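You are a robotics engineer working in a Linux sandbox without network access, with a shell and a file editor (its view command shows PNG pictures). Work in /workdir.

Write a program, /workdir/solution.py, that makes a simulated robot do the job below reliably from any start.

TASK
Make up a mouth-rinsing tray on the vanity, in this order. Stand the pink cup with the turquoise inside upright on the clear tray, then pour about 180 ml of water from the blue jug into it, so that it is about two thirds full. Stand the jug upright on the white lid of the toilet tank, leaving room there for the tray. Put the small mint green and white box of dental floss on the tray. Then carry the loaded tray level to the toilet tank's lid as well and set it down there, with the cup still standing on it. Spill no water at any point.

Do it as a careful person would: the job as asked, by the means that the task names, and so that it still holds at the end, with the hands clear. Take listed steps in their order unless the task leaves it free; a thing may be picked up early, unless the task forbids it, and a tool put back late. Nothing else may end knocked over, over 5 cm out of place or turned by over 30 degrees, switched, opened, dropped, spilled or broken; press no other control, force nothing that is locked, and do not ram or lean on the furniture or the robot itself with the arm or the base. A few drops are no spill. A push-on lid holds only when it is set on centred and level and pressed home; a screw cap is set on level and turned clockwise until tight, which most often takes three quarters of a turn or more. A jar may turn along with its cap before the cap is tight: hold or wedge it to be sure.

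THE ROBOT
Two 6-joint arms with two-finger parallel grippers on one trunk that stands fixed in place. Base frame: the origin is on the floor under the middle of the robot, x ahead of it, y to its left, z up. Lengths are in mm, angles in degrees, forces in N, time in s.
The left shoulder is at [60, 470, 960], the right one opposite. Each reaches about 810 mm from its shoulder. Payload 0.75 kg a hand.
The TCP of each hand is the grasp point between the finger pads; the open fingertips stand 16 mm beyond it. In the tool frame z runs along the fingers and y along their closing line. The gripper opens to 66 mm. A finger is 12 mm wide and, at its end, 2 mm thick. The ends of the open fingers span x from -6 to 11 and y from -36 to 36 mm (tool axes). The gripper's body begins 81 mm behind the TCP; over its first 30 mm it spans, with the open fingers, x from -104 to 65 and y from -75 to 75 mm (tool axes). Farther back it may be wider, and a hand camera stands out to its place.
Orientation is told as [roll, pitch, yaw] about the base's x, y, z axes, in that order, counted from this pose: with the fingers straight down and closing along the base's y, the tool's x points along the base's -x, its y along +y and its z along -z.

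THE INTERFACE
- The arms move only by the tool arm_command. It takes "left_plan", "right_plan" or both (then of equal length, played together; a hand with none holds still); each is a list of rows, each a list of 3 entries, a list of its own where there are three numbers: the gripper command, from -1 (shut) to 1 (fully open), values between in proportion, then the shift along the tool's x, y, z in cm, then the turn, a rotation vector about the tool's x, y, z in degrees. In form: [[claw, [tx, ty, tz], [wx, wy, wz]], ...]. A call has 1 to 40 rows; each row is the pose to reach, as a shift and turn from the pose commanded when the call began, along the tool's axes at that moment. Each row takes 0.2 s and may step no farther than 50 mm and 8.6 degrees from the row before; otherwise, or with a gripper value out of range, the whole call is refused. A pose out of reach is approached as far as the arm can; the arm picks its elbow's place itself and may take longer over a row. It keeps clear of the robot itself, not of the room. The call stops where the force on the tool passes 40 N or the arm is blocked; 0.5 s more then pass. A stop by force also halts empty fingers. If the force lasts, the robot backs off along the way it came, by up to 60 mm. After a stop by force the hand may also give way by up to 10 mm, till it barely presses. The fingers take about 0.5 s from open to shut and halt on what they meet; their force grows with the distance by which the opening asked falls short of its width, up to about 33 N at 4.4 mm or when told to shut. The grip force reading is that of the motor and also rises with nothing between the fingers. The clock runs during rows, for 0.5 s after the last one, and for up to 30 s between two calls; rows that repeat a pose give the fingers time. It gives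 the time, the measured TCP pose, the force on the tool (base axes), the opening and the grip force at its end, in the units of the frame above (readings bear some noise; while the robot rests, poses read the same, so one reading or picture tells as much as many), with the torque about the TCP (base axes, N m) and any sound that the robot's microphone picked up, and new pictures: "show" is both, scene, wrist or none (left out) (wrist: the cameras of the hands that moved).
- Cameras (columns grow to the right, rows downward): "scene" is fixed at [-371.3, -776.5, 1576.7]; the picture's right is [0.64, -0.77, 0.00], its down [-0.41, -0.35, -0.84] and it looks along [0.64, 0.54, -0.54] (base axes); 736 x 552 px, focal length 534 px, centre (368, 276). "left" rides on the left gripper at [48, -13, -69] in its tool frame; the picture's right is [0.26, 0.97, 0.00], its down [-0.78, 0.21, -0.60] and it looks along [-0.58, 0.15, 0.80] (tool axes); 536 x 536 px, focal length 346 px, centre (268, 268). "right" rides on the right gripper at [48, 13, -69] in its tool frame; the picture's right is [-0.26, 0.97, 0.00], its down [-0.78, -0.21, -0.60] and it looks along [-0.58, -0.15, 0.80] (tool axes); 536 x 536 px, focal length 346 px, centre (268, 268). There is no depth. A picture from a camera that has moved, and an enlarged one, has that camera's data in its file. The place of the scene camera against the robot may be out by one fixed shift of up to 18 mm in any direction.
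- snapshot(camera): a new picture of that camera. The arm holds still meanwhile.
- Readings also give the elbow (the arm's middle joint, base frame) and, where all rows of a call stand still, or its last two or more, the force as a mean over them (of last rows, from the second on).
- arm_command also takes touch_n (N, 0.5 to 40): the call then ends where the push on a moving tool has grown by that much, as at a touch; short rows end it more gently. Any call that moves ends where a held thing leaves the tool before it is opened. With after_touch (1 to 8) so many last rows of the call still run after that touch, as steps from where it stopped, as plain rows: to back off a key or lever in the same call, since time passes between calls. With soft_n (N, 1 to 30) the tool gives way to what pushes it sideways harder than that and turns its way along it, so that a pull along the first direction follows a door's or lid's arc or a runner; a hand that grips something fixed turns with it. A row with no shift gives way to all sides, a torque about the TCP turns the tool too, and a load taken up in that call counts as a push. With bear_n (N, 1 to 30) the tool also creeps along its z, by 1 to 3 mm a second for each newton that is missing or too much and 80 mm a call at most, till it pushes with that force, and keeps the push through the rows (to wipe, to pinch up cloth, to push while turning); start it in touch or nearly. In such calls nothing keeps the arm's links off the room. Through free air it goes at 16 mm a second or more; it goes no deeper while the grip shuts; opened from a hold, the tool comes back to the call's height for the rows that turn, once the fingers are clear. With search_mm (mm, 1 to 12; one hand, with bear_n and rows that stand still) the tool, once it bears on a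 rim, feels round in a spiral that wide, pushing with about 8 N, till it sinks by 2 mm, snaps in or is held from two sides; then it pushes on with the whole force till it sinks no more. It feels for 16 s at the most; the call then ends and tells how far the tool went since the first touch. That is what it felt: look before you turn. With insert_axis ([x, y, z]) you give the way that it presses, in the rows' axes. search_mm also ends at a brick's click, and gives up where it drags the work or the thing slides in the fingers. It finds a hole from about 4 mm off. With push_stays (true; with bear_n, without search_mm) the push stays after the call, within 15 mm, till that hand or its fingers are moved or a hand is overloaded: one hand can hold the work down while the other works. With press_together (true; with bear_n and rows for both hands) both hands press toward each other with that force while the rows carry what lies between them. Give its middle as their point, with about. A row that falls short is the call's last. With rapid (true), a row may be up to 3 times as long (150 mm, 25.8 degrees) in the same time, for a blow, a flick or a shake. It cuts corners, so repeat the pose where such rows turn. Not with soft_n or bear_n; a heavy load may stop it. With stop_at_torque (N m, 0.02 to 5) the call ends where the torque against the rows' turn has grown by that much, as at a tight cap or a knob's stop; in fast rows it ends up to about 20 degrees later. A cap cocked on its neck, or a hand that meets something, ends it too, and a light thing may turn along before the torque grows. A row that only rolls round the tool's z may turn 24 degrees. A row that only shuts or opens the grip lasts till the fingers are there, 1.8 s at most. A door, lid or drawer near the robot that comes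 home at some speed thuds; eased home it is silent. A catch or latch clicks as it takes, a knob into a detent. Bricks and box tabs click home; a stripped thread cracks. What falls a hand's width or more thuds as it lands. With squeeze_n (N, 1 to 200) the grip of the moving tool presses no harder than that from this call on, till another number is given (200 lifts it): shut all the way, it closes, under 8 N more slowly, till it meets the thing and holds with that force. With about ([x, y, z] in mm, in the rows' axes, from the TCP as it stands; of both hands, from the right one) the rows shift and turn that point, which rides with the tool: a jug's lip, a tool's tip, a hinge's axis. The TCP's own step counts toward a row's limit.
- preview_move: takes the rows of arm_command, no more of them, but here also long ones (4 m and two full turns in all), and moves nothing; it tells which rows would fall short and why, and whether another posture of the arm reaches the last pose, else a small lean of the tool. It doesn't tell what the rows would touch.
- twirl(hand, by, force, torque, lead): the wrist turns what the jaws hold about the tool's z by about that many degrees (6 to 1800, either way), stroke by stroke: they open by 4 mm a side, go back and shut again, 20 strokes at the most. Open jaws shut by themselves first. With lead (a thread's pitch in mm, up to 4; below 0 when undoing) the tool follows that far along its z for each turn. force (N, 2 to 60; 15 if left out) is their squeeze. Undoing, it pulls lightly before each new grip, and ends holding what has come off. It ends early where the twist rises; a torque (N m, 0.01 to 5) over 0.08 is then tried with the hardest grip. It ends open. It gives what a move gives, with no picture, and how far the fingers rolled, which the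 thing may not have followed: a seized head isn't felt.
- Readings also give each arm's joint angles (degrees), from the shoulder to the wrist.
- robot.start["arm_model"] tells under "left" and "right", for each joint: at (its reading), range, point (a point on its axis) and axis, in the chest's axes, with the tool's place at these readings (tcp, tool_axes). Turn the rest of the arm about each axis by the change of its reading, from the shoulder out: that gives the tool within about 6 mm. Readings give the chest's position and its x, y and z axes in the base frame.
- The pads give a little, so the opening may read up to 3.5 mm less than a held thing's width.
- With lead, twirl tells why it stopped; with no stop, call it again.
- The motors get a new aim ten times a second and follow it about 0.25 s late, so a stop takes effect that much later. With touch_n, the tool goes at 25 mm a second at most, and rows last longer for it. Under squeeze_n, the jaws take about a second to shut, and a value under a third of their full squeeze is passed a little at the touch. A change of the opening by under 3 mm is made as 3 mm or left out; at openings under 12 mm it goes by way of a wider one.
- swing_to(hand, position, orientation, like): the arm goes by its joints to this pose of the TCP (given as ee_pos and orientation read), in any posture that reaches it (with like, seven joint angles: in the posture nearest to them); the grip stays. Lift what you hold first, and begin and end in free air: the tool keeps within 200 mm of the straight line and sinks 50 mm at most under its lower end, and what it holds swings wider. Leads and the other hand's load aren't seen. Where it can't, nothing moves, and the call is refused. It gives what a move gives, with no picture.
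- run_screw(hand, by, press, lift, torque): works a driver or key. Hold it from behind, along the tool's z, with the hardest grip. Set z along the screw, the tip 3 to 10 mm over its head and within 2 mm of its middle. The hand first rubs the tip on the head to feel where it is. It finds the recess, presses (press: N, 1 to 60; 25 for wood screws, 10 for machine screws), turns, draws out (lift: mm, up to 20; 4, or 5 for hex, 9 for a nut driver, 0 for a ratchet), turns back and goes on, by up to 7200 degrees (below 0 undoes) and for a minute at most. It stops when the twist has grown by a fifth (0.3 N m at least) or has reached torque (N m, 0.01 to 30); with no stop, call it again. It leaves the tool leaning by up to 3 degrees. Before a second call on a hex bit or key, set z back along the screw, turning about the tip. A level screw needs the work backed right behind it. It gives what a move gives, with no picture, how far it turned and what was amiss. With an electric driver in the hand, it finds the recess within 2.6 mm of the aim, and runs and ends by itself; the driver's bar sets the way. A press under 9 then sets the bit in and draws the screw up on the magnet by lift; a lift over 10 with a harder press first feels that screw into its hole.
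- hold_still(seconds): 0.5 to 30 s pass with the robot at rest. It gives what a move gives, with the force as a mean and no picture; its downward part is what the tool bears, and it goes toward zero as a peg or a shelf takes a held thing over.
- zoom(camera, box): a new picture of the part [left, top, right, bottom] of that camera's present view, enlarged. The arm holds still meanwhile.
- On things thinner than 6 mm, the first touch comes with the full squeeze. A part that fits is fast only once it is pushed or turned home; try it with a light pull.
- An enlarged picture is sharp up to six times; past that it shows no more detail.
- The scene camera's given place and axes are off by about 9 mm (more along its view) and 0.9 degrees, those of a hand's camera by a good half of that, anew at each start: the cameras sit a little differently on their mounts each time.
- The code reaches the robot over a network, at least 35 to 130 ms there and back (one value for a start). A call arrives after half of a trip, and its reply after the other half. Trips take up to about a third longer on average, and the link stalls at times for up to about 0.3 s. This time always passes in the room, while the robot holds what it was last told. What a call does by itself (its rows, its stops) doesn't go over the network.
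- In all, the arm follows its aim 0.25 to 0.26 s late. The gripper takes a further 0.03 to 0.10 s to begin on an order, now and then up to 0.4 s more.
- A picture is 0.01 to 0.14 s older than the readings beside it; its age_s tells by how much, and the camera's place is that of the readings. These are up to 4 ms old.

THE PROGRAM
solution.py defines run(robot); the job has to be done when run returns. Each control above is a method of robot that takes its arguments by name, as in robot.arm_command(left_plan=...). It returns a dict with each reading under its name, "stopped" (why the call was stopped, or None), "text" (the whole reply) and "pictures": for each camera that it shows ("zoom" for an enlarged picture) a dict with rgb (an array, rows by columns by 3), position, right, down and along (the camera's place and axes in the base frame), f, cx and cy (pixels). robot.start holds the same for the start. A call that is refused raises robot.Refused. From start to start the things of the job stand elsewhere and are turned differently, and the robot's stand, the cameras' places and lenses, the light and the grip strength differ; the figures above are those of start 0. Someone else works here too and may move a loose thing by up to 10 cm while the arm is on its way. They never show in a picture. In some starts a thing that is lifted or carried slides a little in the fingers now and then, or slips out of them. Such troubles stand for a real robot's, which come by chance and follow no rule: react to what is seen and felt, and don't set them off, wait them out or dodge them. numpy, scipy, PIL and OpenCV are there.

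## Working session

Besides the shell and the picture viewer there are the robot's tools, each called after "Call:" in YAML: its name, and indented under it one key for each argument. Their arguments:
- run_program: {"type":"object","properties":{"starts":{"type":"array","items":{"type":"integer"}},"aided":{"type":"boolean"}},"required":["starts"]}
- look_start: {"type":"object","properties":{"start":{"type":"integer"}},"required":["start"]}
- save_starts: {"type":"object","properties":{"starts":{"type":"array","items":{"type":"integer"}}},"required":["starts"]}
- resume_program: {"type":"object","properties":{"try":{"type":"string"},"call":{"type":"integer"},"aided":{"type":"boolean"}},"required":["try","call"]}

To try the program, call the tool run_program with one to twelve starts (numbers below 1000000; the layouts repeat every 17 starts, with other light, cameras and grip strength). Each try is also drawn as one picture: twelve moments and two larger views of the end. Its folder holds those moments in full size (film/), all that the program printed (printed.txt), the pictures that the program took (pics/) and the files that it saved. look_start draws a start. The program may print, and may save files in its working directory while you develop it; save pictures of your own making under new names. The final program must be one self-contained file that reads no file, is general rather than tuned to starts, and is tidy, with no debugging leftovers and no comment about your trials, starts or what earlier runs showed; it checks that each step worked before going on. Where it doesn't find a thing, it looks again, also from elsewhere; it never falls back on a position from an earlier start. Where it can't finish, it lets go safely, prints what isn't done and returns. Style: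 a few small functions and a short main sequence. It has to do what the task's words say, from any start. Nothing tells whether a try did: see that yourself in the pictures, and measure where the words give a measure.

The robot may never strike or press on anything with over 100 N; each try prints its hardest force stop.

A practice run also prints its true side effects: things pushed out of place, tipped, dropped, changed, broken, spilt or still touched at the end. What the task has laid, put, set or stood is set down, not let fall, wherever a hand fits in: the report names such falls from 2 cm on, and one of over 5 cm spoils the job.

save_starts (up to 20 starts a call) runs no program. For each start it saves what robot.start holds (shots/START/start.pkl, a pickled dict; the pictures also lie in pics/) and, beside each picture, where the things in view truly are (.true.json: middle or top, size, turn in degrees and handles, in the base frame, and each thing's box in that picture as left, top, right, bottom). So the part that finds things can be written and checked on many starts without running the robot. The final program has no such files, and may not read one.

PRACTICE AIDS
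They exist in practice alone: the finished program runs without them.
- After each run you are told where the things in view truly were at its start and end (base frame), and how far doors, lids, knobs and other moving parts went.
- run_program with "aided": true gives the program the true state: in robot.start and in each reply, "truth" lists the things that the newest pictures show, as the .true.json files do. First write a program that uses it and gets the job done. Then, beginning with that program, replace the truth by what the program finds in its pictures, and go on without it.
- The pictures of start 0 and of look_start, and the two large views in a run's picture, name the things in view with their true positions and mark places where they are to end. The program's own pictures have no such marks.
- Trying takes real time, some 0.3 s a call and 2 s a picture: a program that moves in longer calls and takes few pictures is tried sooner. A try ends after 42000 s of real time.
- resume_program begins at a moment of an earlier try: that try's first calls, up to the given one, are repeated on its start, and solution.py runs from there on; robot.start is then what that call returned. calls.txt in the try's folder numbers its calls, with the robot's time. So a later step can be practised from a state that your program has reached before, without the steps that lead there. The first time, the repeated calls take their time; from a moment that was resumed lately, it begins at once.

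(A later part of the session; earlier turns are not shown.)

```bash
cd /workdir && cat src/c_sight.py src/d_find.py
```

```text
# ---------------------------------------------------------------- the things

VANITY_TOP = 780.0          # the room's frame is tied to the top of the vanity
AROUND = np.array([heading(a) for a in np.arange(0, 360, 5.0)])


def ring(radius, height):
    return radius * AROUND + height * Z


class Vessel:
    """A round, tapering vessel with a rim. Its frame has its origin under the middle of its foot."""

    def __init__(self, name, foot, top, rim, height, bevel, hues, inside):
        self.name, self.foot, self.top, self.rim, self.height, self.hues = name, foot, top, rim, height, hues
        self.inside = inside            # inner radius at the bottom and at the top, and the bottom's height
        self.parts = [np.vstack([ring(foot - bevel, 0), ring(foot, bevel), ring(top, height - 4)]),
                      np.vstack([ring(rim, height - 3), ring(rim, height)])]
        self.flare = np.degrees(np.arctan2(top - foot, height - 4))


CUP = Vessel("cup", 26.8, 37.3, 38.3, 90, 0.1, [(175, 203), (325, 360)], (25.0, 35.8, 3))
JUG = Vessel("jug", 44.7, 55.6, 59.3, 125, 2.3, [(197, 228)], (42.5, 53.5, 3))


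# ---------------------------------------------------------------- seeing

class View:
    """A picture with its camera's pose and the joint angles that it was taken at."""

    def __init__(self, picture, camera, joints=None):
        self.camera, self.joints, self.focal = camera, joints, picture["f"]
        self.centre = np.array([picture["cx"], picture["cy"]]) - 0.5
        rgb = picture["rgb"].astype(np.float32)
        pale = rgb[(np.ptp(rgb, axis=2) < 0.2 * rgb.max(2)) & (rgb.max(2) > 110)]
        white = np.median(pale, axis=0) if len(pale) > 2000 else np.ones(3, np.float32)
        self.rgb = rgb * (white.mean() / white)
        self.hsv = cv2.cvtColor(cv2.GaussianBlur(self.rgb, (0, 0), 0.7), cv2.COLOR_RGB2HSV)
        self.dark = (self.hsv[..., 2] < 60) & (self.hsv[..., 2] * self.hsv[..., 1] < 16)

    def project(self, points):
        local = apply(inverse(self.camera), points)
        return self.centre + self.focal * local[..., :2] / np.maximum(local[..., 2:], 1)

    def onto(self, pixels, height):
        """Where the pixels' rays meet a level plane."""
        rays = np.c_[(pixels - self.centre) / self.focal, np.ones(len(pixels))] @ self.camera[:3, :3].T
        return self.camera[:3, 3] + rays * (height - self.camera[2, 3]) / rays[:, 2:]

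    def coloured(self, hues):
        hue, saturation, value = np.moveaxis(self.hsv, 2, 0)
        return np.any([(hue >= a) & (hue <= b) for a, b in hues], axis=0) & (saturation > 0.27) & (value > 30)

    def evidence(self, hues):
        """Per pixel: 1 where it has one of the hues, -1 where it has not, 0 where it is too dark to tell."""
        return np.where(self.coloured(hues), 1.0, np.where(self.dark, 0.0, -1.0))


def sample(image, pixels, outside=0.0, order=1):
    return map_coordinates(image, [pixels[..., 1], pixels[..., 0]], order=order, cval=outside, output=float)


def outline(view, parts):
    """Points on the silhouette of a union of convex parts, and their outward normals in the picture."""
    hulls, found = [], []
    for corners in parts:
        pixels = view.project(corners)
        order = cv2.convexHull(pixels.astype(np.float32), returnPoints=False)[:, 0]
        order = np.r_[order, order[0]]
        sides = np.diff(pixels[order], axis=0)
        lengths = np.linalg.norm(sides, axis=1) + 1e-9
        hulls.append((corners[order], pixels[order[:-1]], sides[:, ::-1] * [1, -1] / lengths[:, None], lengths))
    for corners, _, normals, lengths in hulls:
        ends = np.r_[0, np.cumsum(lengths)]
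        marks = np.linspace(0, ends[-1], int(np.clip(ends[-1] / 4, 24, 300)), endpoint=False)
        points = np.stack([np.interp(marks, ends, c) for c in corners.T], axis=1)
        pixels, free = view.project(points), np.ones(len(marks), bool)
        for other, starts, others_normals, _ in hulls:
            if other is not corners:
                free &= ((pixels[:, None] - starts) * others_normals).sum(2).max(1) > 1
        found.append((points[free], normals[np.searchsorted(ends, marks, "right") - 1][free]))
    return np.vstack([f[0] for f in found]), np.vstack([f[1] for f in found])


def edges(view, paint, pixels, normals, reach):
    """Where the paint ends along each normal. Returns the offsets, which were found, which could be seen."""
    offsets = np.arange(-reach - 2, reach + 2.1, 0.5)
    probes = pixels[:, None] + normals[:, None] * offsets[:, None]
    fall = -2 * gaussian_filter1d(sample(paint, probes), 1.6, axis=1, order=1)
    rows, best = np.arange(len(pixels)), np.clip(fall.argmax(1), 1, len(offsets) - 2)
    before, peak, after = (fall[rows, best + k] for k in (-1, 0, 1))
    at = offsets[best] + 0.25 * (before - after) / np.minimum(before - 2 * peak + after, -1e-6)
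    hidden = sample(view.dark, probes, outside=1, order=0) > 0
    seen = ~(hidden & (abs(offsets) <= 2)).any(1)
    found = seen & (peak > 5) & (abs(at) < reach) & ~(hidden & (abs(offsets - at[:, None]) <= 2.5)).any(1)
    return at, found, seen


def fit_outline(view, paint, parts, pose, slack, reaches=(14, 10, 6, 4, 3, 3)):
    """Fit a pose to a silhouette. slack: how far it may shift and turn along its own axes.

    Returns the pose, the information matrix of those six freedoms and the share of the outline that fits.
    """
    start, prior, moved = pose, np.diag(1 / np.square(slack)), np.zeros(6)
    for reach in reaches:
        points, normals = outline(view, [apply(pose, part) for part in parts])
        pixels = view.project(points)
        at, found, seen = edges(view, paint, pixels, normals, reach)
        local = apply(inverse(pose), points)
        nudges = [frame(0.01 * d[:3], turn(0.01 * d[3:])) for d in np.eye(6)]
        slopes = np.stack([((view.project(apply(pose @ n, local)) - pixels) * normals).sum(1) for n in nudges], 1) * 100
        step = np.zeros(6)
        for _ in range(6):
            weights = found / (1 + ((at - slopes @ step) / (reach / 5)) ** 2) / (reach / 3) ** 2
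            information = slopes.T @ (slopes * weights[:, None]) + prior
            step = np.linalg.solve(information, slopes.T @ (weights * at) - prior @ moved)
        moved += step
        pose = start @ frame(moved[:3], turn(moved[3:]))
    fitting = found & (abs(at - slopes @ step) < 1)
    return pose, information, fitting.sum() / max(seen.sum(), 0.35 * len(seen), 20)


def vessel_paint(view, vessel):
    red, green, blue = np.moveaxis(view.rgb, 2, 0)
    return np.maximum(blue - red, 0) if vessel is JUG else abs(green - red)


def best_place(view, evidence, parts, places):
    """The one of the places where the shape has its colour just inside its silhouette and not outside."""
    best, best_score = None, 0.15
    middle = np.mean(parts[0], axis=0)
    for cell in np.unique(places // 100, axis=0):
        near = places[(places // 100 == cell).all(1)]
        near = near[sample(evidence, view.project(near + middle), order=0) > -0.5]
        if len(near) == 0 or apply(inverse(view.camera), near.mean(0) + middle)[2] < 90:
            continue
        points, normals = outline(view, [part + near.mean(0) for part in parts])
        pixels = view.project(points[::3] + (near - near.mean(0))[:, None])
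        inner, outer = (sample(evidence, pixels + k * normals[::3], order=0) for k in (-5, 5))
        scores = np.minimum(inner, -outer).mean(1) + 0.2 * inner.mean(1)
        if scores.max() > best_score:
            best, best_score = near[scores.argmax()], scores.max()
    return best


def sight_vessel(view, vessel, guess=None, slack=(20, 20, 15, 6, 6, 0.01)):
    """A vessel's pose and its information matrix, or None. With no guess it is sought all over the vanity."""
    if guess is None:
        places = np.array([[x, y, VANITY_TOP] for x in range(150, 720, 5) for y in range(-220, 520, 5)])
        place = best_place(view, view.evidence(vessel.hues), vessel.parts, places)
        if place is None:
            return None
        guess = frame(place)
    pose, information, share = fit_outline(view, vessel_paint(view, vessel), vessel.parts, guess, slack)
    return (pose, information) if share > 0.6 else None


# ---------------------------------------------------------------- calibration

FINGER_CORNERS = np.array([[7.5, -33.7, 17.2], [7.5, 33.7, 17.2]])    # of the open fingers, in the tool's frame


def finger_corners(arm, views):
    """The pixels of the two fingers' corners, from what stays dark in all views."""
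    dark = (np.max([v.rgb.max(2) for v in views], axis=0) < 110).astype(np.uint8)
    labels = cv2.connectedComponents(dark)[1]
    ways = [(0.3, -0.95), (-0.68, -0.73)] if arm.side == "right" else [(0.68, -0.73), (-0.3, -0.95)]
    corners = []
    for border, way in zip((labels[240:400, 0], labels[240:400, -1]), ways):
        rows, columns = np.nonzero(labels == np.bincount(border[border > 0], minlength=1).argmax())
        pixels = np.c_[columns, rows]
        corners.append(pixels[(pixels @ way).argmax()])
    return np.array(corners, float)


def calibrate(arms, views):
    """Fit the arms' errors to their views of the standing cup and jug. Returns the typical misfit."""
    sightings = []
    for (k, arm), (j, vessel) in itertools.product(enumerate(arms), enumerate((CUP, JUG))):
        for view in views[arm.side]:
            if found := sight_vessel(view, vessel):
                spread = np.linalg.inv(found[1])[:5, :5] + np.diag([0.3, 0.3, 0.3, 0.1, 0.1]) ** 2
                sightings.append((k, j, view.joints, inverse(view.camera) @ found[0], found[0][:2, 3],
                                  np.linalg.cholesky(np.linalg.inv(spread)).T))
    if any(sum(s[:2] == key for s in sightings) < 2 for key in itertools.product((0, 1), (0, 1))):
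        return np.inf
    corners = [finger_corners(arm, views[arm.side]) for arm in arms]
    lens = views["left"][0]

    def misfits(values):
        places, errors = values[:4].reshape(2, 2), values[4:].reshape(2, -1)
        rows = []
        for k, j, joints, seen, _, weight in sightings:
            back = inverse(arms[k].pose_at(joints, errors[k]) @ arms[k].lens(errors[k]) @ seen)
            rows.append(weight @ np.r_[apply(back, [*places[j], VANITY_TOP]), np.degrees([-back[1, 2], back[0, 2]])])
        for arm, error, pixels in zip(arms, errors, corners):
            local = apply(inverse(arm.lens(error)), FINGER_CORNERS)
            rows += [(lens.centre + lens.focal * local[:, :2] / local[:, 2:] - pixels).ravel() / 1.5, error / ERROR_SIZE]
        return np.concatenate(rows)

    places = [np.median([s[4] for s in sightings if s[1] == j], axis=0) for j in (0, 1)]
    values = np.concatenate(places + [arm.errors for arm in arms])
    for loss in ("soft_l1", "cauchy"):
        values = least_squares(misfits, values, loss=loss, f_scale=2.5, max_nfev=30).x
    for arm, errors in zip(arms, values[4:].reshape(2, -1)):
        arm.errors = errors
        for view in views[arm.side]:
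            view.camera = arm.pose_at(view.joints) @ arm.lens()
    return np.percentile(np.linalg.norm(misfits(values)[:5 * len(sightings)].reshape(-1, 5), axis=1), 85)
# ---------------------------------------------------------------- finding the tray, the tank and the floss

TRAY_SIZE = np.array([200.0, 105, 28])
TANK_SIZE, TANK_TOP = np.array([460.0, 180]), 720.0
FLOSS_SIZE, FLOSS_LID = np.array([42.0, 18, 48]), 12.0
MINT = [(140, 174)]


def slab(length, width, corner, low, high):
    """Corner points of a box whose upright edges are rounded."""
    flat = corner * AROUND[1::3] + np.sign(AROUND[1::3]) * [length / 2 - corner, width / 2 - corner, 0]
    return np.vstack([flat + low * Z, flat + high * Z])


def from_above(view, image, middle, span, scale):
    """An image laid out on the level plane through middle, scale mm to the cell, x across and y down."""
    steps = scale * np.arange(-round(span / scale), round(span / scale) + 1)
    points = middle + steps[None, :, None] * X + steps[:, None, None] * Y
    return sample(image, view.project(points)).astype(np.float32)


def find_rectangle(layers, middle, size, yaws, scale, contrast):
    """The rectangle that stands out by the contrast from what is around it, on all four sides.

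    layers: pairs of an image and its usable part, both laid out around middle. Returns a pose and a score.
    """
    count, best = len(layers[0][0]), (-np.inf,)
    half = np.round(np.asarray(size) / 2 / scale).astype(int)
    for yaw in yaws:
        spin, sides = cv2.getRotationMatrix2D((count // 2, count // 2), yaw, 1), np.zeros((4, count, count), np.float32)
        for layer, k in itertools.product(layers, range(4)):
            image, usable = (np.rot90(cv2.warpAffine(a, spin, (count, count)), k).copy() for a in layer)
            image = cv2.GaussianBlur(image, (0, 0), 4, sigmaY=1.2)
            step = (np.roll(image, -2, 0) - np.roll(image, 2, 0)) / contrast
            side = cv2.blur(usable * step / np.hypot(step, 1), (int(half[k % 2] * 0.8) * 2 + 1, 1))
            sides[k] += np.rot90(np.roll(side, half[1 - k % 2], 0), -k)
        total = np.sqrt(np.maximum(sides / len(layers), 0) + 0.01).mean(0) ** 2
        row, column = np.unravel_index(total.argmax(), total.shape)
        if total[row, column] > best[0]:
            offset = (np.array([column, row, count // 2]) - count // 2) * scale
            best = total[row, column], frame(middle, turn(yaw * Z)) @ frame(offset)
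    return best[1], best[0]


def tint_layer(view, middle, span, scale):
    """How greenish the pale parts of a view are: the clear tray shows by its tint."""
    pale = ((view.hsv[..., 2] > 100) & (view.hsv[..., 1] < 0.25)).astype(np.float32)
    tint = np.log(view.rgb[..., 1].clip(20) / view.rgb[..., 0].clip(20)).clip(-0.1, 0.1)
    return (from_above(view, tint, middle, span, scale),
            cv2.erode(from_above(view, pale, middle, span, scale), np.ones((7, 7))))


def sight_tray(views, near, span):
    """The pose of the tray's foot, or None."""
    rim, yaws = frame([*near[:2], VANITY_TOP + TRAY_SIZE[2]]), np.arange(-90, 90, 2.0)
    for reach, scale in ((span + 130, 2.0), (120, 0.8)):
        layers = [tint_layer(view, rim[:3, 3], reach, scale) for view in views]
        rim, score = find_rectangle(layers, rim[:3, 3], TRAY_SIZE[:2], yaws, scale, 0.015)
        yaws = bearing(rim[:, 0]) + np.arange(-2, 2.1, 0.4)
        print('tray score', score)
    return raised(rim, -TRAY_SIZE[2]) if score > 0.0 else None


def sight_floss(view, floor=VANITY_TOP):
    """The pose of the standing floss box's foot, or None."""
    lid = [np.vstack([slab(*FLOSS_SIZE[:2], 4, FLOSS_SIZE[2] - FLOSS_LID, FLOSS_SIZE[2] - 2.5),
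                      slab(*FLOSS_SIZE[:2] - 4, 3, FLOSS_SIZE[2], FLOSS_SIZE[2])])]
    paint = np.maximum(view.rgb[..., 1] - view.rgb[..., 0], 0)
    count, labels, stats, _ = cv2.connectedComponentsWithStats(view.coloured(MINT).astype(np.uint8))
    for label in sorted(range(1, count), key=lambda k: -stats[k, cv2.CC_STAT_AREA])[:6]:
        points = view.onto(np.argwhere(labels == label)[:, ::-1], floor + FLOSS_SIZE[2] - 4)[:, :2]
        if len(points) < 80 or not 140 < points[:, 0].mean() < 640:
            continue
        spread, ways = np.linalg.eigh(np.cov(points.T))
        if 8 ** 2 < spread[1] < 18 ** 2:
            guess = frame([*points.mean(0), floor], turn(bearing(ways[:, 1]) * Z))
            pose, _, share = fit_outline(view, paint, lid, guess, (8, 8, 0.3, 0.1, 0.1, 20), (8, 6, 4, 3, 3))
            if share > 0.5:
                return pose
    return None


HANDLE = np.array([[r, 0, 117] for r in range(66, 90, 4)] + [[87, 0, z] for z in range(45, 117, 6)], float)


def handle_bearing(views, jug):
    """Which way the standing jug's handle points."""
    bearings = np.arange(-180, 180, 2.0)
    points = np.array([HANDLE @ turn(b * Z).T for b in bearings]) + jug[:3, 3]
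    votes = 0
    for view in views:
        evidence = view.evidence(JUG.hues)
        body = view.project(apply(jug, np.vstack(JUG.parts))).astype(np.int32)
        cv2.fillConvexPoly(evidence, cv2.convexHull(body), 0)
        votes += sample(evidence, view.project(points)).mean(1)
    return bearings[gaussian_filter1d(votes, 1, mode="wrap").argmax()]
```

```bash
cd /workdir && cat src/e_plan.py src/f_grip.py src/g_pour.py
```

```text
# ---------------------------------------------------------------- keeping clear

SHAPES = {      # upright prisms in each thing's own frame: middle, height, half length and width, rounding
    "stand": [((-200, 0), 835, (378, 640), 0)],
    "tank": [((0, 0), 0, (111, 260), 0)],
    "room": [((-170, 820), 60, (300, 480), 0),          # seen from the tank's lid: the vanity,
             ((150, 820), 180, (203, 480), 0),          # the basket and the taps,
             ((165, 820), 310, (203, 480), 0),          # the bottles,
             ((-140, 1200), 310, (310, 110), 0),        # the caddy,
             ((320, 0), 3000, (200, 2000), 0),          # the wall,
             ((0, -500), 3000, (700, 215), 0)],         # and the shower curtain
    "cup": [((0, 0), 30, (0, 0), 31), ((0, 0), 90, (0, 0), 38.3)],
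    "jug": [((0, 0), 125, (0, 0), 59)],
    "handle": [((77, 0), 125, (20, 9), 0)],
    "floss": [((0, 0), 48, (21, 9), 0)],
    "tray": [((0, s * 50), 28, (100, 3), 0) for s in (-1, 1)] + [((s * 97, 0), 28, (3, 52), 0) for s in (-1, 1)],
}


def finger_points(opening, depths=range(0, 76, 15)):
    return np.array([[2.5 + a * (5.5 + 0.33 * d), b * (opening / 2 + out), 17 - d] for d in depths
                     for a in (-1, 0, 1) for b in (-1, 1) for out in (0.08 * d, 2 + 0.33 * d)])


FINGERS_SHUT = finger_points(0)
HAND_BODY = np.array([*itertools.product((-35, 0, 35), range(-75, 76, 25), (-81, -110)),
                      *itertools.product((-104, -70), (-28, 0, 28), (-81, -140)),
                      *itertools.product((40, 65), (-22, 0, 22), (-62, -85)),
                      *itertools.product((-40, 40), (-40, 40), (-160, -230))], float)


def hand_points(pose, opening=OPEN):
    return apply(pose, np.vstack([FINGERS_SHUT + np.sign(FINGERS_SHUT) * Y * opening / 2, HAND_BODY]))


def arm_points(arm, pose):
    q = arm.joints_for(pose)
    elbow = arm.shoulder + turn(arm.sign * q[0] * Z) @ turn(q[1] * Y) @ [60, 0, 300]
    forearm = np.linspace(apply(pose, [0, 0, -200]), elbow, 6)
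    return np.vstack([hand_points(pose), *(forearm + 40 * way for way in (X, Y, Z, -X, -Y, -Z))])


class Room:
    """The two arms, and the poses of the things that they must keep clear of."""

    def __init__(self, robot):
        self.left, self.right = Arm(robot, "left"), Arm(robot, "right")
        self.at = {"stand": frame(), "room": frame([670, -490, TANK_TOP + 10])}
        self.reserved = np.zeros((0, 3))        # points that the other arm and its load are yet to pass

    def other(self, arm):
        return self.right if arm is self.left else self.left

    def clearance(self, points, ignore=()):
        gaps = []
        for name in self.at.keys() - set(ignore):
            local = apply(inverse(self.at[name]), points)
            for middle, height, half, radius in SHAPES[name]:
                beyond = abs(local[:, :2] - middle) - half
                sideways = np.hypot(*np.maximum(beyond, 0).T) + np.minimum(beyond.max(1), 0) - radius
                gaps.append(np.maximum(sideways, local[:, 2] - height).min())
        return min(gaps)

    def space(self, arm, pose):
        """How far the empty hand at this pose is from everything, the other arm included."""
        other = self.other(arm)
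        between = cdist(arm_points(arm, pose), np.vstack([arm_points(other, other.goal_pose()), self.reserved])).min()
        return min(self.clearance(hand_points(pose, arm.opening)), between - 30)


def joint_path(arm, start, end):
    """Joint angles on a straight line from start to end, in rows of a moderate pace."""
    probe = [arm.forward(start + t * (end - start)) for t in np.linspace(0, 1, 12)]
    count = 12 * max(len(line(a, b, 4, 0.8)) for a, b in zip(probe, probe[1:]))
    return [start + (end - start) * (i + 1) / count for i in eased(count)]


def travel(arm, room, pose):
    """Take the empty hand to a pose through free air, by a higher way where the direct one is not clear."""
    here = arm.goal_pose()
    need = min(25, *(room.space(arm, p) - 2 for p in (here, pose)))
    home = np.array([arm.sign * bearing(pose[:3, 3] + here[:3, 3] - 2 * arm.shoulder), -12, 85, 0, 95, 0])
    exits, entries = ([[]] + [[arm.joints_for(p)] for p in (raised(end, 50), backed(end, 60), raised(end, 110))
                              if arm.leeway(p) > -2] for end in (here, pose))
    for middle, first, last in itertools.product(([], [home]), exits, entries):
        stops = [arm.goal, *first, *middle, *last, arm.joints_for(pose)]
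        path = [q for a, b in zip(stops, stops[1:]) for q in joint_path(arm, a, b)]
        if all(room.space(arm, arm.pose_at(q)) >= need for q in path):
            arm.sag, arm.drag = np.zeros(6), 0.0
            return arm.follow(path)
    raise Trouble(f"no clear way for the {arm.side} arm")


def park(arm, room):
    pose = frame([300, -430 * arm.sign, 1080], DOWN)
    if apart(pose, arm.goal_pose()) > 5:
        travel(arm, room, pose)


# ---------------------------------------------------------------- looking

def in_sight(arm, pose, points):
    """The share of the points that the hand's camera has in its picture and not behind a finger."""
    eye, local = arm.lens()[:3, 3], apply(inverse(pose), points)
    seen = apply(inverse(arm.lens()), local)
    share = (np.copysign(OPEN / 2, local[:, 1] - eye[1]) - eye[1]) / (local[:, 1] - eye[1] + 1e-9)
    passes = eye + share[:, None] * (local - eye)
    hidden = (passes[:, 2] < 22) & (passes[:, 0] < 14 + 0.6 * (17 - passes[:, 2]))
    return np.mean((abs(seen[:, :2]).max(1) < 0.73 * seen[:, 2]) & ~hidden)


def outlooks(arm, room, target, bearings, elevations, distances):
    """Free poses within reach that have the target in the open part of the hand camera's picture."""
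    lens = arm.lens()
    gaze = axes(lens[:3, :3] @ [0, -0.3, 1], X)
    rolls = np.array([spun(roll) @ frame(rotation=gaze.T) @ frame(-lens[:3, 3]) for roll in range(0, 360, 20)])
    for b, e, distance in itertools.product(bearings, elevations, distances):
        away = np.cos(np.radians(e)) * heading(b) + np.sin(np.radians(e)) * Z
        poses = frame(target + distance * away, axes(-away, heading(b + 90))) @ rolls
        for pose in poses[(arm.leeway(poses) > 5) & (abs(arm.joints_for(poses)[:, 3]) < 110)]:
            if room.space(arm, pose) > 35:
                yield pose


def look_at(arm, room, points, bearings, elevations, distances):
    """A picture from the outlook that shows most of the points and is least far to go."""
    def merit(pose):
        return in_sight(arm, pose, points) - np.linalg.norm(arm.joints_for(pose) - arm.goal) / 1500

    poses = list(outlooks(arm, room, points.mean(0), bearings, elevations, distances))
    if not poses:
        raise Trouble(f"no outlook for the {arm.side} arm")
    travel(arm, room, max(poses, key=merit))
    return arm.look()


def survey(arm, room, points, count=6):
    """Pictures of the points from postures that differ as much as can be."""
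    poses = [p for p in outlooks(arm, room, points.mean(0), range(0, 360, 30), (45, 60, 75, 88), (250, 330))
             if abs(arm.joints_for(p)[3]) < 80 and abs(arm.joints_for(p)[5]) < 120]
    poses = sorted(poses, key=lambda p: -in_sight(arm, p, points))[:max(40, len(poses) // 3)]
    postures = np.array([arm.joints_for(p) for p in poses]) * [1, 1.5, 1, 1, 1.5, 0.4]
    chosen = [int(np.argmin(abs(postures[:, 3])))]
    while len(chosen) < count:
        chosen.append(int(np.linalg.norm(postures[:, None] - postures[chosen], axis=2).min(1).argmax()))
    views = []
    while chosen:
        nearest = min(chosen, key=lambda i: abs(arm.joints_for(poses[i]) - arm.goal).max())
        chosen.remove(nearest)
        travel(arm, room, poses[nearest])
        views.append(arm.look())
    return views
# ---------------------------------------------------------------- gripping and carrying

def wall_grips(place, flare, pitches, depth=0.0):
    """Ways to pinch, at place, a wall that faces +x and leans out by flare. The hand is pitched along the wall.

    The fingers' middle under a rim that is depth above place comes to lie at place.
    """
    out, up = turn(flare * Y) @ X, turn(flare * Y) @ Z
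    for pitch, flip in itertools.product(pitches, (1, -1)):
        down = -turn(pitch * out) @ up
        rotation = axes(down, flip * np.cross(out, down))
        middle = 2.5 * rotation[1, 0] + np.clip(17 * down[1], -4.5, 4.5) + 0.9 * depth * down[1] / down[2]
        yield frame(place - middle * Y, rotation)


def rim_grips(vessel, radius, depth, pitches, step):
    grips = list(wall_grips(np.array([radius, 0, vessel.height - depth]), vessel.flare, pitches, depth))
    return [spun(around) @ grip for around in range(0, 360, step) for grip in grips]


@dataclass
class Load:
    """How a thing is carried: the hand's possible poses in its frame, and what belongs to it."""
    name: str
    grips: list
    opening: float
    squeeze: float
    points: np.ndarray
    along: tuple = ()


def comfort(arm, room, load, grip, route):
    """The least that is to spare with the load along a route: degrees of a joint, or mm from other things."""
    hands = route @ grip
    if abs(np.diff(arm.joints_for(hands), axis=0)).max() > 180:
        return -1.0
    points = [hand_points(p, 18) for p in hands] + [apply(raised(p, 20), load.points) for p in route]
    return min(arm.leeway(hands).min(), room.clearance(np.vstack(points), (load.name, *load.along)))


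def in_steps(poses):
    return np.array([poses[0]] + [p for a, b in zip(poses, poses[1:]) for p in line(a, b, 25, 8)])


def best_route(arm, room, load, options):
    """Of pairs of a grip and a route of the load, the most comfortable one; an upright hand is preferred."""
    def merit(spare, grip):
        return min(spare, 16) + 0.3 * tilt(grip) if spare > 0 else -np.inf

    options = [(grip, np.array(route)) for grip, route in options]
    hands = np.array([route @ grip for grip, route in options]).reshape(-1, 4, 4)
    leeways = arm.leeway(hands).reshape(len(options), -1).min(1) if options else []
    best, best_merit = None, -np.inf
    for leeway, (grip, route) in sorted(zip(leeways, options), key=lambda o: -merit(o[0], o[1][0]) - o[0] / 50):
        if merit(leeway, grip) > best_merit + 1 and merit(comfort(arm, room, load, grip, route), grip) > best_merit + 1:
            if (value := merit(comfort(arm, room, load, grip, in_steps(route)), grip)) > best_merit:
                best, best_merit = (grip, route), value
    if best is None:
        raise Trouble(f"no way to carry the {load.name}")
    return best


def open_grips(arm, room, load):
    """The grips that the hand can get to where the load stands now."""
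    poses = room.at[load.name] @ np.array(load.grips)
    for k in np.flatnonzero(np.minimum(arm.leeway(poses), arm.leeway(backed(poses, 55))) > 0):
        points = [hand_points(backed(poses[k], by), opening) for by, opening in
                  ((0, load.opening), (25, load.opening), (55, OPEN))]
        if room.clearance(np.vstack(points), [load.name]) > 6:
            yield load.grips[k]


def lower(arm, pose):
    """Lower what the hand holds until it stands, which is expected at this pose of the hand."""
    for height in (30, 14):
        arm.move(raised(pose, height), step=8)
        arm.learn()
    for depth in range(-6, 40, 4):
        arm.move(raised(pose, -depth), step=6)
        if arm.miss()[2] > 7:
            return arm.relax()
    raise Trouble("nothing to stand the load on")
# ---------------------------------------------------------------- pouring

def pouring(cup, towards, lip, angle):
    """The pose of the jug, tipped by angle towards a bearing over the point of its rim at bearing lip."""
    back = np.interp(angle, (0, 25), (52, 12))
    height = np.interp(angle, (0, 25, 40, 50, 60, 70), (85, 66, 42, 33, 26, 21))
    place = cup[:3, 3] - back * heading(towards) + (CUP.height + height) * Z
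    return frame(place, turn(towards * Z) @ turn(angle * Y)) @ frame([-JUG.top, 0, -JUG.height]) @ spun(-lip)


def unblocked(eye, points, blockers, gap=12):
    """The share of the points whose lines to the eye pass clear of the blockers."""
    ways = (points - eye) / np.linalg.norm(points - eye, axis=1, keepdims=True)
    off = np.sum((blockers - eye) ** 2, axis=1) - (ways @ (blockers - eye).T) ** 2
    return np.mean(off.min(1) > gap ** 2)
```

```bash
cd /workdir && cat solution.py dev/drv.py dev/rec.py dev/off.py dev/study4.py dev/mont.py
```

```text
import sys
sys.path[:0]=['/workdir','/workdir/dev']
from drv import *
PITCH,DEPTH=40,14
def run(robot):
    rb=Rec(robot)
    try: body(rb)
    finally: rb.save()
def body(rb):
    left,right,room=calibrated(rb)
    park(right,room)
    cup=room.at['cup']; tray=room.at['tray']
    spot=frame(apply(tray,[0,0,4]))
    best=max(((g,spot@spun(a)) for g in rim_grips(CUP,6,(0,15,-15)) if g[2,0]>=-0.01 and left.leeway(cup@g)>5 for a in range(0,360,20)),
        key=lambda c:comfort(left,room,[cup@c[0],backed(cup@c[0],50),c[1]@c[0],raised(c[1]@c[0],50)],26,['cup']))
    g,spot=best
    travel(left,room,backed(cup@g,55)); left.learn()
    cup=frame(sight_vessel(left.look(),CUP,cup,(20,20,1,.1,.1,.01))[0][:3,3],cup[:3,:3])
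    left.grip(26); left.move(backed(cup@g,25),step=12); left.learn(); left.move(cup@g,step=8); left.settle()
    left.grip(0,20); left.move(raised(cup@g,50),step=12); left.move(raised(spot@g,50)); lower(left,spot@g)
    left.grip(26); left.move(backed(left.goal_pose(),55),step=12); left.grip(66)
    cup=room.at['cup']=frame(sight_vessel(left.look(),CUP,spot,(20,20,1,.1,.1,.01))[0][:3,3])
    park(left,room)
    jug=room.at['jug']; cands=[]
    for g in rim_grips(JUG,DEPTH,[PITCH,-PITCH],14):
        p=jug@g
        if p[2,0]<0: continue
        c=comfort(right,room,[p,backed(p,60),raised(p,50)],30,['jug'])
        lip=bearing(g[:3,3])+180
        if c<5 or abs(wrapped(lip))<40 or abs(wrapped(lip-180))<60: continue
        for L in range(60,180,15):
            cands.append((min(c,comfort(right,room,[pouring(cup,L,lip,a)@g for a in(0,25,45,65,80)],8,['jug','cup'])),L,lip,g))
    c,L,lip,g=max(cands,key=lambda c:c[0]); print('plan',c,L,lip,bearing((jug@g)[:3,3]-jug[:3,3]),[right.joints_for(pouring(cup,L,lip,a)@g).round().tolist() for a in(0,25,45,65,80)])
    travel(right,room,backed(jug@g,65)); right.learn()
    s=sight_vessel(right.look(),JUG,jug,(20,20,1,.1,.1,.01)); print(rb.n(),'jug seen',s and show(s[0]),show(jug))
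    if s: jug=frame(s[0][:3,3],jug[:3,:3])
    right.grip(34); right.move(backed(jug@g,25),step=12); right.learn(); right.move(jug@g,step=8); right.settle(); right.look()
    print('width',right.grip(0),tshow(rb.last,'bath jug'))
    right.move(raised(jug@g,60),step=8); print('miss',right.miss(),right.width()); right.learn(); right.look()
    del room.at['jug']
    P=[pouring(cup,L,lip,a) for a in(0,12,25,45,65,80)]
    sweep=[np.vstack([arm_points(right,p@g),apply(p,np.vstack([ring(58,125),ring(52,80),ring(48,40),ring(45,0)])[::2])]) for p in P]
    room.reserved=np.vstack(sweep)
    def merit(pose):
        eye=(pose@left.lens())[:3,3]; b=bearing(eye-cup[:3,3])
        wall=apply(cup,[33*heading(b+180+d)+z*Z for d in range(-75,76,15) for z in (45,68)])
        return unblocked(eye,wall,np.vstack(sweep[3:5]))+in_sight(left,pose,apply(cup,ring(38,90)))+0.5*in_sight(left,pose,apply(P[3],np.vstack(JUG.parts)[::6]))+min(room.space(left,pose),60)/200+(eye[2]-cup[2,3]-90)/np.linalg.norm(eye-cup[:3,3]-90*Z)
    poses=list(outlooks(left,room,cup[:3,3]+90*Z,range(0,360,15),(45,50,55),(240,300)))
    pose=max(poses,key=merit); print('watch',len(poses),merit(pose),bearing((pose@left.lens())[:3,3]-cup[:3,3]))
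    travel(left,room,pose); room.reserved=np.zeros((0,3))
    v=left.look(); s=sight_vessel(v,CUP,cup,(20,20,3,.1,.1,.01)); print(rb.n(),'cup',s and show(s[0]),show(cup)); cup=frame(s[0][:3,3]); rb.extra['cup']=cup
    right.move(pouring(cup,L,lip,0)@g); right.learn()
    last=0
    for a in [0,12,25,35,40,44,46,48,50,52,54,56,58,60,62,64,66,68]:
        right.move(*[pouring(cup,L,lip,b)@g for b in np.linspace(last,a,int((a-last)/4)+2)[1:]],step=12,swing=2); last=a
        right.learn(); rb.hold_still(seconds=1)
        v=left.look(); exp=right.pose()@inverse(g); s=sight_vessel(v,JUG,exp)
        print(a,rb.n(),'w',right.width(),'miss',right.miss(),'F',right.reading['right_ft_force'],'| exp',show(exp),'| seen',s and show(s[0]),tshow(rb.log[-1][2],'bath jug'),tshow(rb.log[-1][2],'rinsing cup') if a>60 else '')
        px=v.project(apply(cup,[0,0,75])); z=rb.zoom(camera='left',box=[int(px[0]-65),int(px[1]-65),int(px[0]+65),int(px[1]+65)])
        if s and a in(0,25,40): g=inverse(s[0])@right.pose()
    right.move(*[pouring(cup,L,lip,b)@g for b in np.linspace(last,0,18)[1:]],step=20,swing=4); left.look(); right.look()
import sys,os,pickle,time
sys.path[:0]=['/workdir','/workdir/dev']
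from lib import *
from rec import *
def start_no(): return int(os.getcwd().split('start')[-1].split('_')[0])
def calibrated(rb):
    room=Room(rb); left,right=arms=[room.left,room.right]
    T=alltruth(start_no()%17)
    for n in('cup','jug','tray','floss'): room.at[n]=T[n]
    f=f'/workdir/dev/state/err{start_no()}.pkl'
    if os.path.exists(f):
        left.errors,right.errors=pickle.load(open(f,'rb'))
    else:
        pts=np.vstack([apply(T[k.name],np.vstack(k.parts)[::9]) for k in(CUP,JUG)])
        views={}
        for a,o in((left,right),(right,left)):
            park(o,room); views[a.side]=survey(a,room,pts)
        print('misfit',calibrate(arms,views))
        pickle.dump([a.errors for a in arms],open(f,'wb'))
    rb.extra['errors']=[a.errors for a in arms]
    return left,right,room
def alltruth(i):
    L=pickle.load(open('/workdir/dev/layouts.pkl','rb'))[i]; T={}
    for n,(x,y,yaw) in L.items():
        T[n]=frame([x,y,720 if n=='tank' else 780],turn(yaw*Z))
    T['jug']=T['jug']@frame([-21,0,0])
    return T
def tpose(t):
    c=np.array([*t['centre'][:2],t['foot_top_z'][0]])
    if t['name']=='bath jug': c=c-21*heading(t['yaw'])
    return frame(c,turn(t['yaw']*Z))
def show(p): return f"{p[:3,3].round(1)} tilt {tilt(p):.1f} to {bearing(p[:,2]):.0f} yaw {bearing(p[:,0]):.0f}"
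def tshow(r,name):
    for t in r.get('truth',[]):
        if t['name']==name and 'centre' in t: return {k:v for k,v in t.items() if k not in('box','name','size')}
import pickle,sys,numpy as np
np.set_printoptions(linewidth=200,suppress=True,precision=1)
class Rec:
    def __init__(s,robot):
        s.r=robot; s.start=robot.start; s.Refused=robot.Refused; s.log=[('start',{},robot.start)]; s.last=robot.start; s.extra={}
    def __getattr__(s,name):
        def f(**k):
            if name=='arm_command' and 'show' not in k: pass
            r=getattr(s.r,name)(**k); s.log.append((name,k,r))
            if r.get('stopped'): print('STOP',r['stopped'])
            if 'clock' in r: s.last=r
            return r
        return f
    def n(s): return len(s.log)-1
    def save(s): pickle.dump(s.log,open('log.pkl','wb')); pickle.dump(s.extra,open('extra.pkl','wb'))
def truth(r): return {t['name']:t for t in r['truth'] if 'centre' in t or t['name']=='toilet tank lid'}
import sys,pickle,time,types; sys.path.insert(0,'/workdir')
import lib; from lib import *
np.set_printoptions(linewidth=200,suppress=True,precision=2)
def log(run): return pickle.load(open(f'/workdir/runs/{run}/log.pkl','rb'))
def mkarms(L):
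    rb=types.SimpleNamespace(start=L[0][2]); return [Arm(rb,'left'),Arm(rb,'right')]
def mkview(arm,r):
    arm.reading=r; return View(r['pictures'][arm.side],arm.pose()@arm.lens(),arm.joints())
def truth(r): return {t['name']:t for t in r['truth'] if 'centre' in t or t['name']=='toilet tank lid'}
import sys; sys.path[:0]=['/workdir/dev']
from drv import *
import types,itertools
np.set_printoptions(linewidth=220,suppress=True,precision=0)
def vpts(v): return np.vstack([ring(r,z)[::6] for r,z in zip(np.linspace(v.foot,v.rim,4),np.linspace(0,v.height,4))])
J=Load('jug',rim_grips(JUG,50,14,[s*p for p in range(25,56,5) for s in(1,-1)],10),32,200,np.vstack([vpts(JUG),HANDLE[::3]+[8,0,0]]),('handle',))
def one(i):
    st=pickle.load(open(f'/workdir/shots/{i}/start.pkl','rb'))
    room=Room(types.SimpleNamespace(start=st)); T=alltruth(i); left,right=room.left,room.right
    for n in('tray','floss','jug'): room.at[n]=T[n]
    room.at['handle']=jug=T['jug']; room.at['tank']=room.at['room']=frame(T['tank'][:3,3])
    cup=room.at['cup']=frame(apply(T['tray'],[0,0,4]))
    t=time.time(); G=list(open_grips(right,room,J))
    tips={L:np.array([pouring(cup,L,0,a) for a in(0,25,45,60,76)]) for L in range(-180,180,15)}
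    def options():
        for g in G:
            for off in (0,-20,20):
                lip=bearing(g[:3,3])+180+off
                if abs(wrapped(lip))<45: continue
                back=spun(-lip)
                for L,P in tips.items():
                    P=P@back
                    for rise in (50,115):
                        yield g,[jug,raised(jug,rise),raised(P[0],780+rise-P[0][2,3]),*P]
    O=list(options()); t1=time.time()
    try:
        g,route=best_route(right,room,J,O)
        s=f"pitch {180-tilt(g):.0f} around {bearing((jug@g)[:3,3]-jug[:3,3]):.0f} xup {g[2,0]>0} L {bearing(route[-1][:,2]):.0f} rise {route[1][2,3]-780} comfort {comfort(right,room,J,g,in_steps(route)):.0f} q {right.joints_for(jug@g)} {right.joints_for(route[1]@g)} {right.joints_for(route[-1]@g)}"
    except Trouble as e: s=str(e)
    return f"{i} grips {len(G)} options {len(O)} t {t1-t:.1f} {time.time()-t1:.1f} {s}"
if __name__=='__main__':
    from multiprocessing import Pool
    for r in Pool(2).imap(one,range(17)): print(r)
import sys,glob
from PIL import Image, ImageDraw
def mont(files,out,cols=4,scale=1.0):
    ims=[Image.open(f).convert('RGB') for f in files]
    w=max(i.size[0] for i in ims); h=max(i.size[1] for i in ims)
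    rows=(len(ims)+cols-1)//cols
    M=Image.new('RGB',(w*cols,h*rows))
    for k,(im,f) in enumerate(zip(ims,files)):
        ImageDraw.Draw(im).text((3,3),f.split('/')[-1],fill=(255,0,0)); M.paste(im,((k%cols)*w,(k//cols)*h))
    if scale!=1: M=M.resize((int(M.size[0]*scale),int(M.size[1]*scale)),Image.LANCZOS)
    M.save(out)
if __name__=='__main__':
    mont(sys.argv[3:],'/workdir/pics/m.png',int(sys.argv[1]),float(sys.argv[2]))
```

```bash
cd /workdir && ls runs/009_start2 runs/009_start2/pics | head -60; cat runs/009_start2/printed.txt | head -50; cat runs/009_start2/calls.txt | head -80; cat shots/2/pics/*right.true.json | head -100
```

```text
runs/009_start2:
calls.txt
extra.pkl
film
film.png
log.pkl
pics
printed.txt
solution.py

runs/009_start2/pics:
000_left.json
000_left.png
000_right.json
000_right.png
000_scene.json
000_scene.png
004_left.json
004_left.png
026_left.json
026_left.png
031_right.json
031_right.png
036_right.json
036_right.png
040_right.json
040_right.png
043_left.json
043_left.png
   lower -6 [ 0.1 -0.1 -0.1]
   lower -2 [ 0.  -0.1  0.4]
   lower 2 [0.  0.1 1. ]
   lower 6 [ 0.4 -1.7  4.8]
   lower 10 [ 1.2 -2.9  8.6]
plan 10.775235617329884 105 69.51335400630644 -33.48664599369358 [[57.0, -6.0, 129.0, -52.0, 37.0, -92.0], [70.0, 7.0, 111.0, -55.0, 67.0, -101.0], [75.0, 18.0, 101.0, -60.0, 84.0, -108.0], [79.0, 29.0, 90.0, -67.0, 99.0, -120.0], [81.0, 37.0, 81.0, -75.0, 109.0, -132.0]]
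24 jug seen [515.8 -30.2 780.8] tilt 0.1 to -169 yaw 77 [514.3 -33.5 780. ] tilt 0.0 to 0 yaw 77
width 7.2 {'centre': [527.0, -11.0, 844.0], 'yaw': 72.0, 'tilt': 1, 'foot_top_z': [779.0, 908.0]}
miss [ -3.1   0.2 -16.7] 7.2
watch 150 3.4970620489633926 75.0
33 cup [298.4 -56.5 784.7] tilt 0.0 to 178 yaw 0 [298.7 -56.3 785. ] tilt 0.0 to 0 yaw 0
Traceback (most recent call last):
  File "solution.py", line 7, in run
    try: body(rb)
         ~~~~^^^^
  File "solution.py", line 52, in body
    right.move(pouring(cup,L,lip,0)@g); right.learn()
    ~~~~~~~~~~^^^^^^^^^^^^^^^^^^^^^^^^
  File "/workdir/lib.py", line 213, in move
    self.follow([self.joints_for(fine[i]) for i in eased(len(fine))])
    ~~~~~~~~~~~^^^^^^^^^^^^^^^^^^^^^^^^^^^^^^^^^^^^^^^^^^^^^^^^^^^^^^
  File "/workdir/lib.py", line 207, in follow
    self.send(aims[1:])
    ~~~~~~~~~^^^^^^^^^^
  File "/workdir/lib.py", line 196, in send
    raise Trouble(f"the {self.side} arm was stopped: {self.reading['stopped'] or 'out of reach'}")
lib.Trouble: the right arm was stopped: out of reach
1 2.4 s arm_command
2 10.3 s arm_command
3 10.3 s snapshot
4 12.2 s arm_command
5 14.0 s arm_command
6 15.9 s arm_command
7 18.5 s arm_command
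8 20.9 s arm_command
9 25.0 s arm_command
10 26.6 s arm_command
11 28.6 s arm_command
12 29.9 s arm_command
13 31.1 s arm_command
14 32.3 s arm_command
15 33.5 s arm_command
16 34.6 s arm_command
17 35.4 s arm_command
18 37.2 s arm_command
19 39.5 s arm_command
20 41.7 s arm_command
21 41.8 s snapshot
22 50.3 s arm_command
23 57.4 s arm_command
24 57.4 s snapshot
25 59.3 s arm_command
26 61.4 s arm_command
27 63.4 s arm_command
28 63.5 s snapshot
29 65.5 s arm_command
30 68.5 s arm_command
31 68.5 s snapshot
32 76.0 s arm_command
33 76.0 s snapshot
34 77.7 s arm_command
{"time_s": 0.0, "things": [{"name": "rinsing cup", "centre": [271.0, 169.0, 825.0], "size": [76.0, 76.0, 90.0], "yaw": 48.0, "tilt": 0, "foot_top_z": [780.0, 870.0]}, {"name": "clear tray", "top": [290.0, -47.0, 783.0], "size": [170.0, 80.0], "yaw": -168.0}, {"name": "bath jug", "centre": [519.0, -13.0, 843.0], "size": [151.0, 109.0, 125.0], "yaw": 77.0, "tilt": 0, "foot_top_z": [780.0, 905.0]}, {"name": "toilet tank lid", "top": [676.0, -493.0, 720.0], "size": [460.0, 180.0], "yaw": -90.0}, {"name": "dental floss box", "centre": [263.0, 295.0, 798.0], "size": [42.0, 18.0, 36.0], "yaw": 135.0, "tilt": 0, "foot_top_z": [780.0, 816.0]}, {"name": "clear tray", "centre": [290.0, -47.0, 794.0], "size": [200.0, 105.0, 28.0], "yaw": -168.0, "tilt": 0, "foot_top_z": [780.0, 808.0]}, {"name": "floss box lid", "centre": [263.0, 295.0, 822.0], "handles": [[269.0, 301.0, 822.0]], "moves": "turns", "axis": [0.71, -0.71, 0.0], "pivot": [257.0, 289.0, 816.0], "now": -0.0, "shut_open": [0.0, 140.0]}, {"name": "nail remover bottle cap", "centre": [656.0, -19.0, 906.0], "size": [26.0, 24.0, 20.0], "yaw": -90.0, "tilt": 0, "foot_top_z": [896.0, 916.0]}, {"name": "serum bottle cap", "centre": [687.0, -21.0, 947.0], "size": [19.0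, 18.0, 30.0], "yaw": -90.0, "tilt": 0, "foot_top_z": [932.0, 962.0]}]}
```

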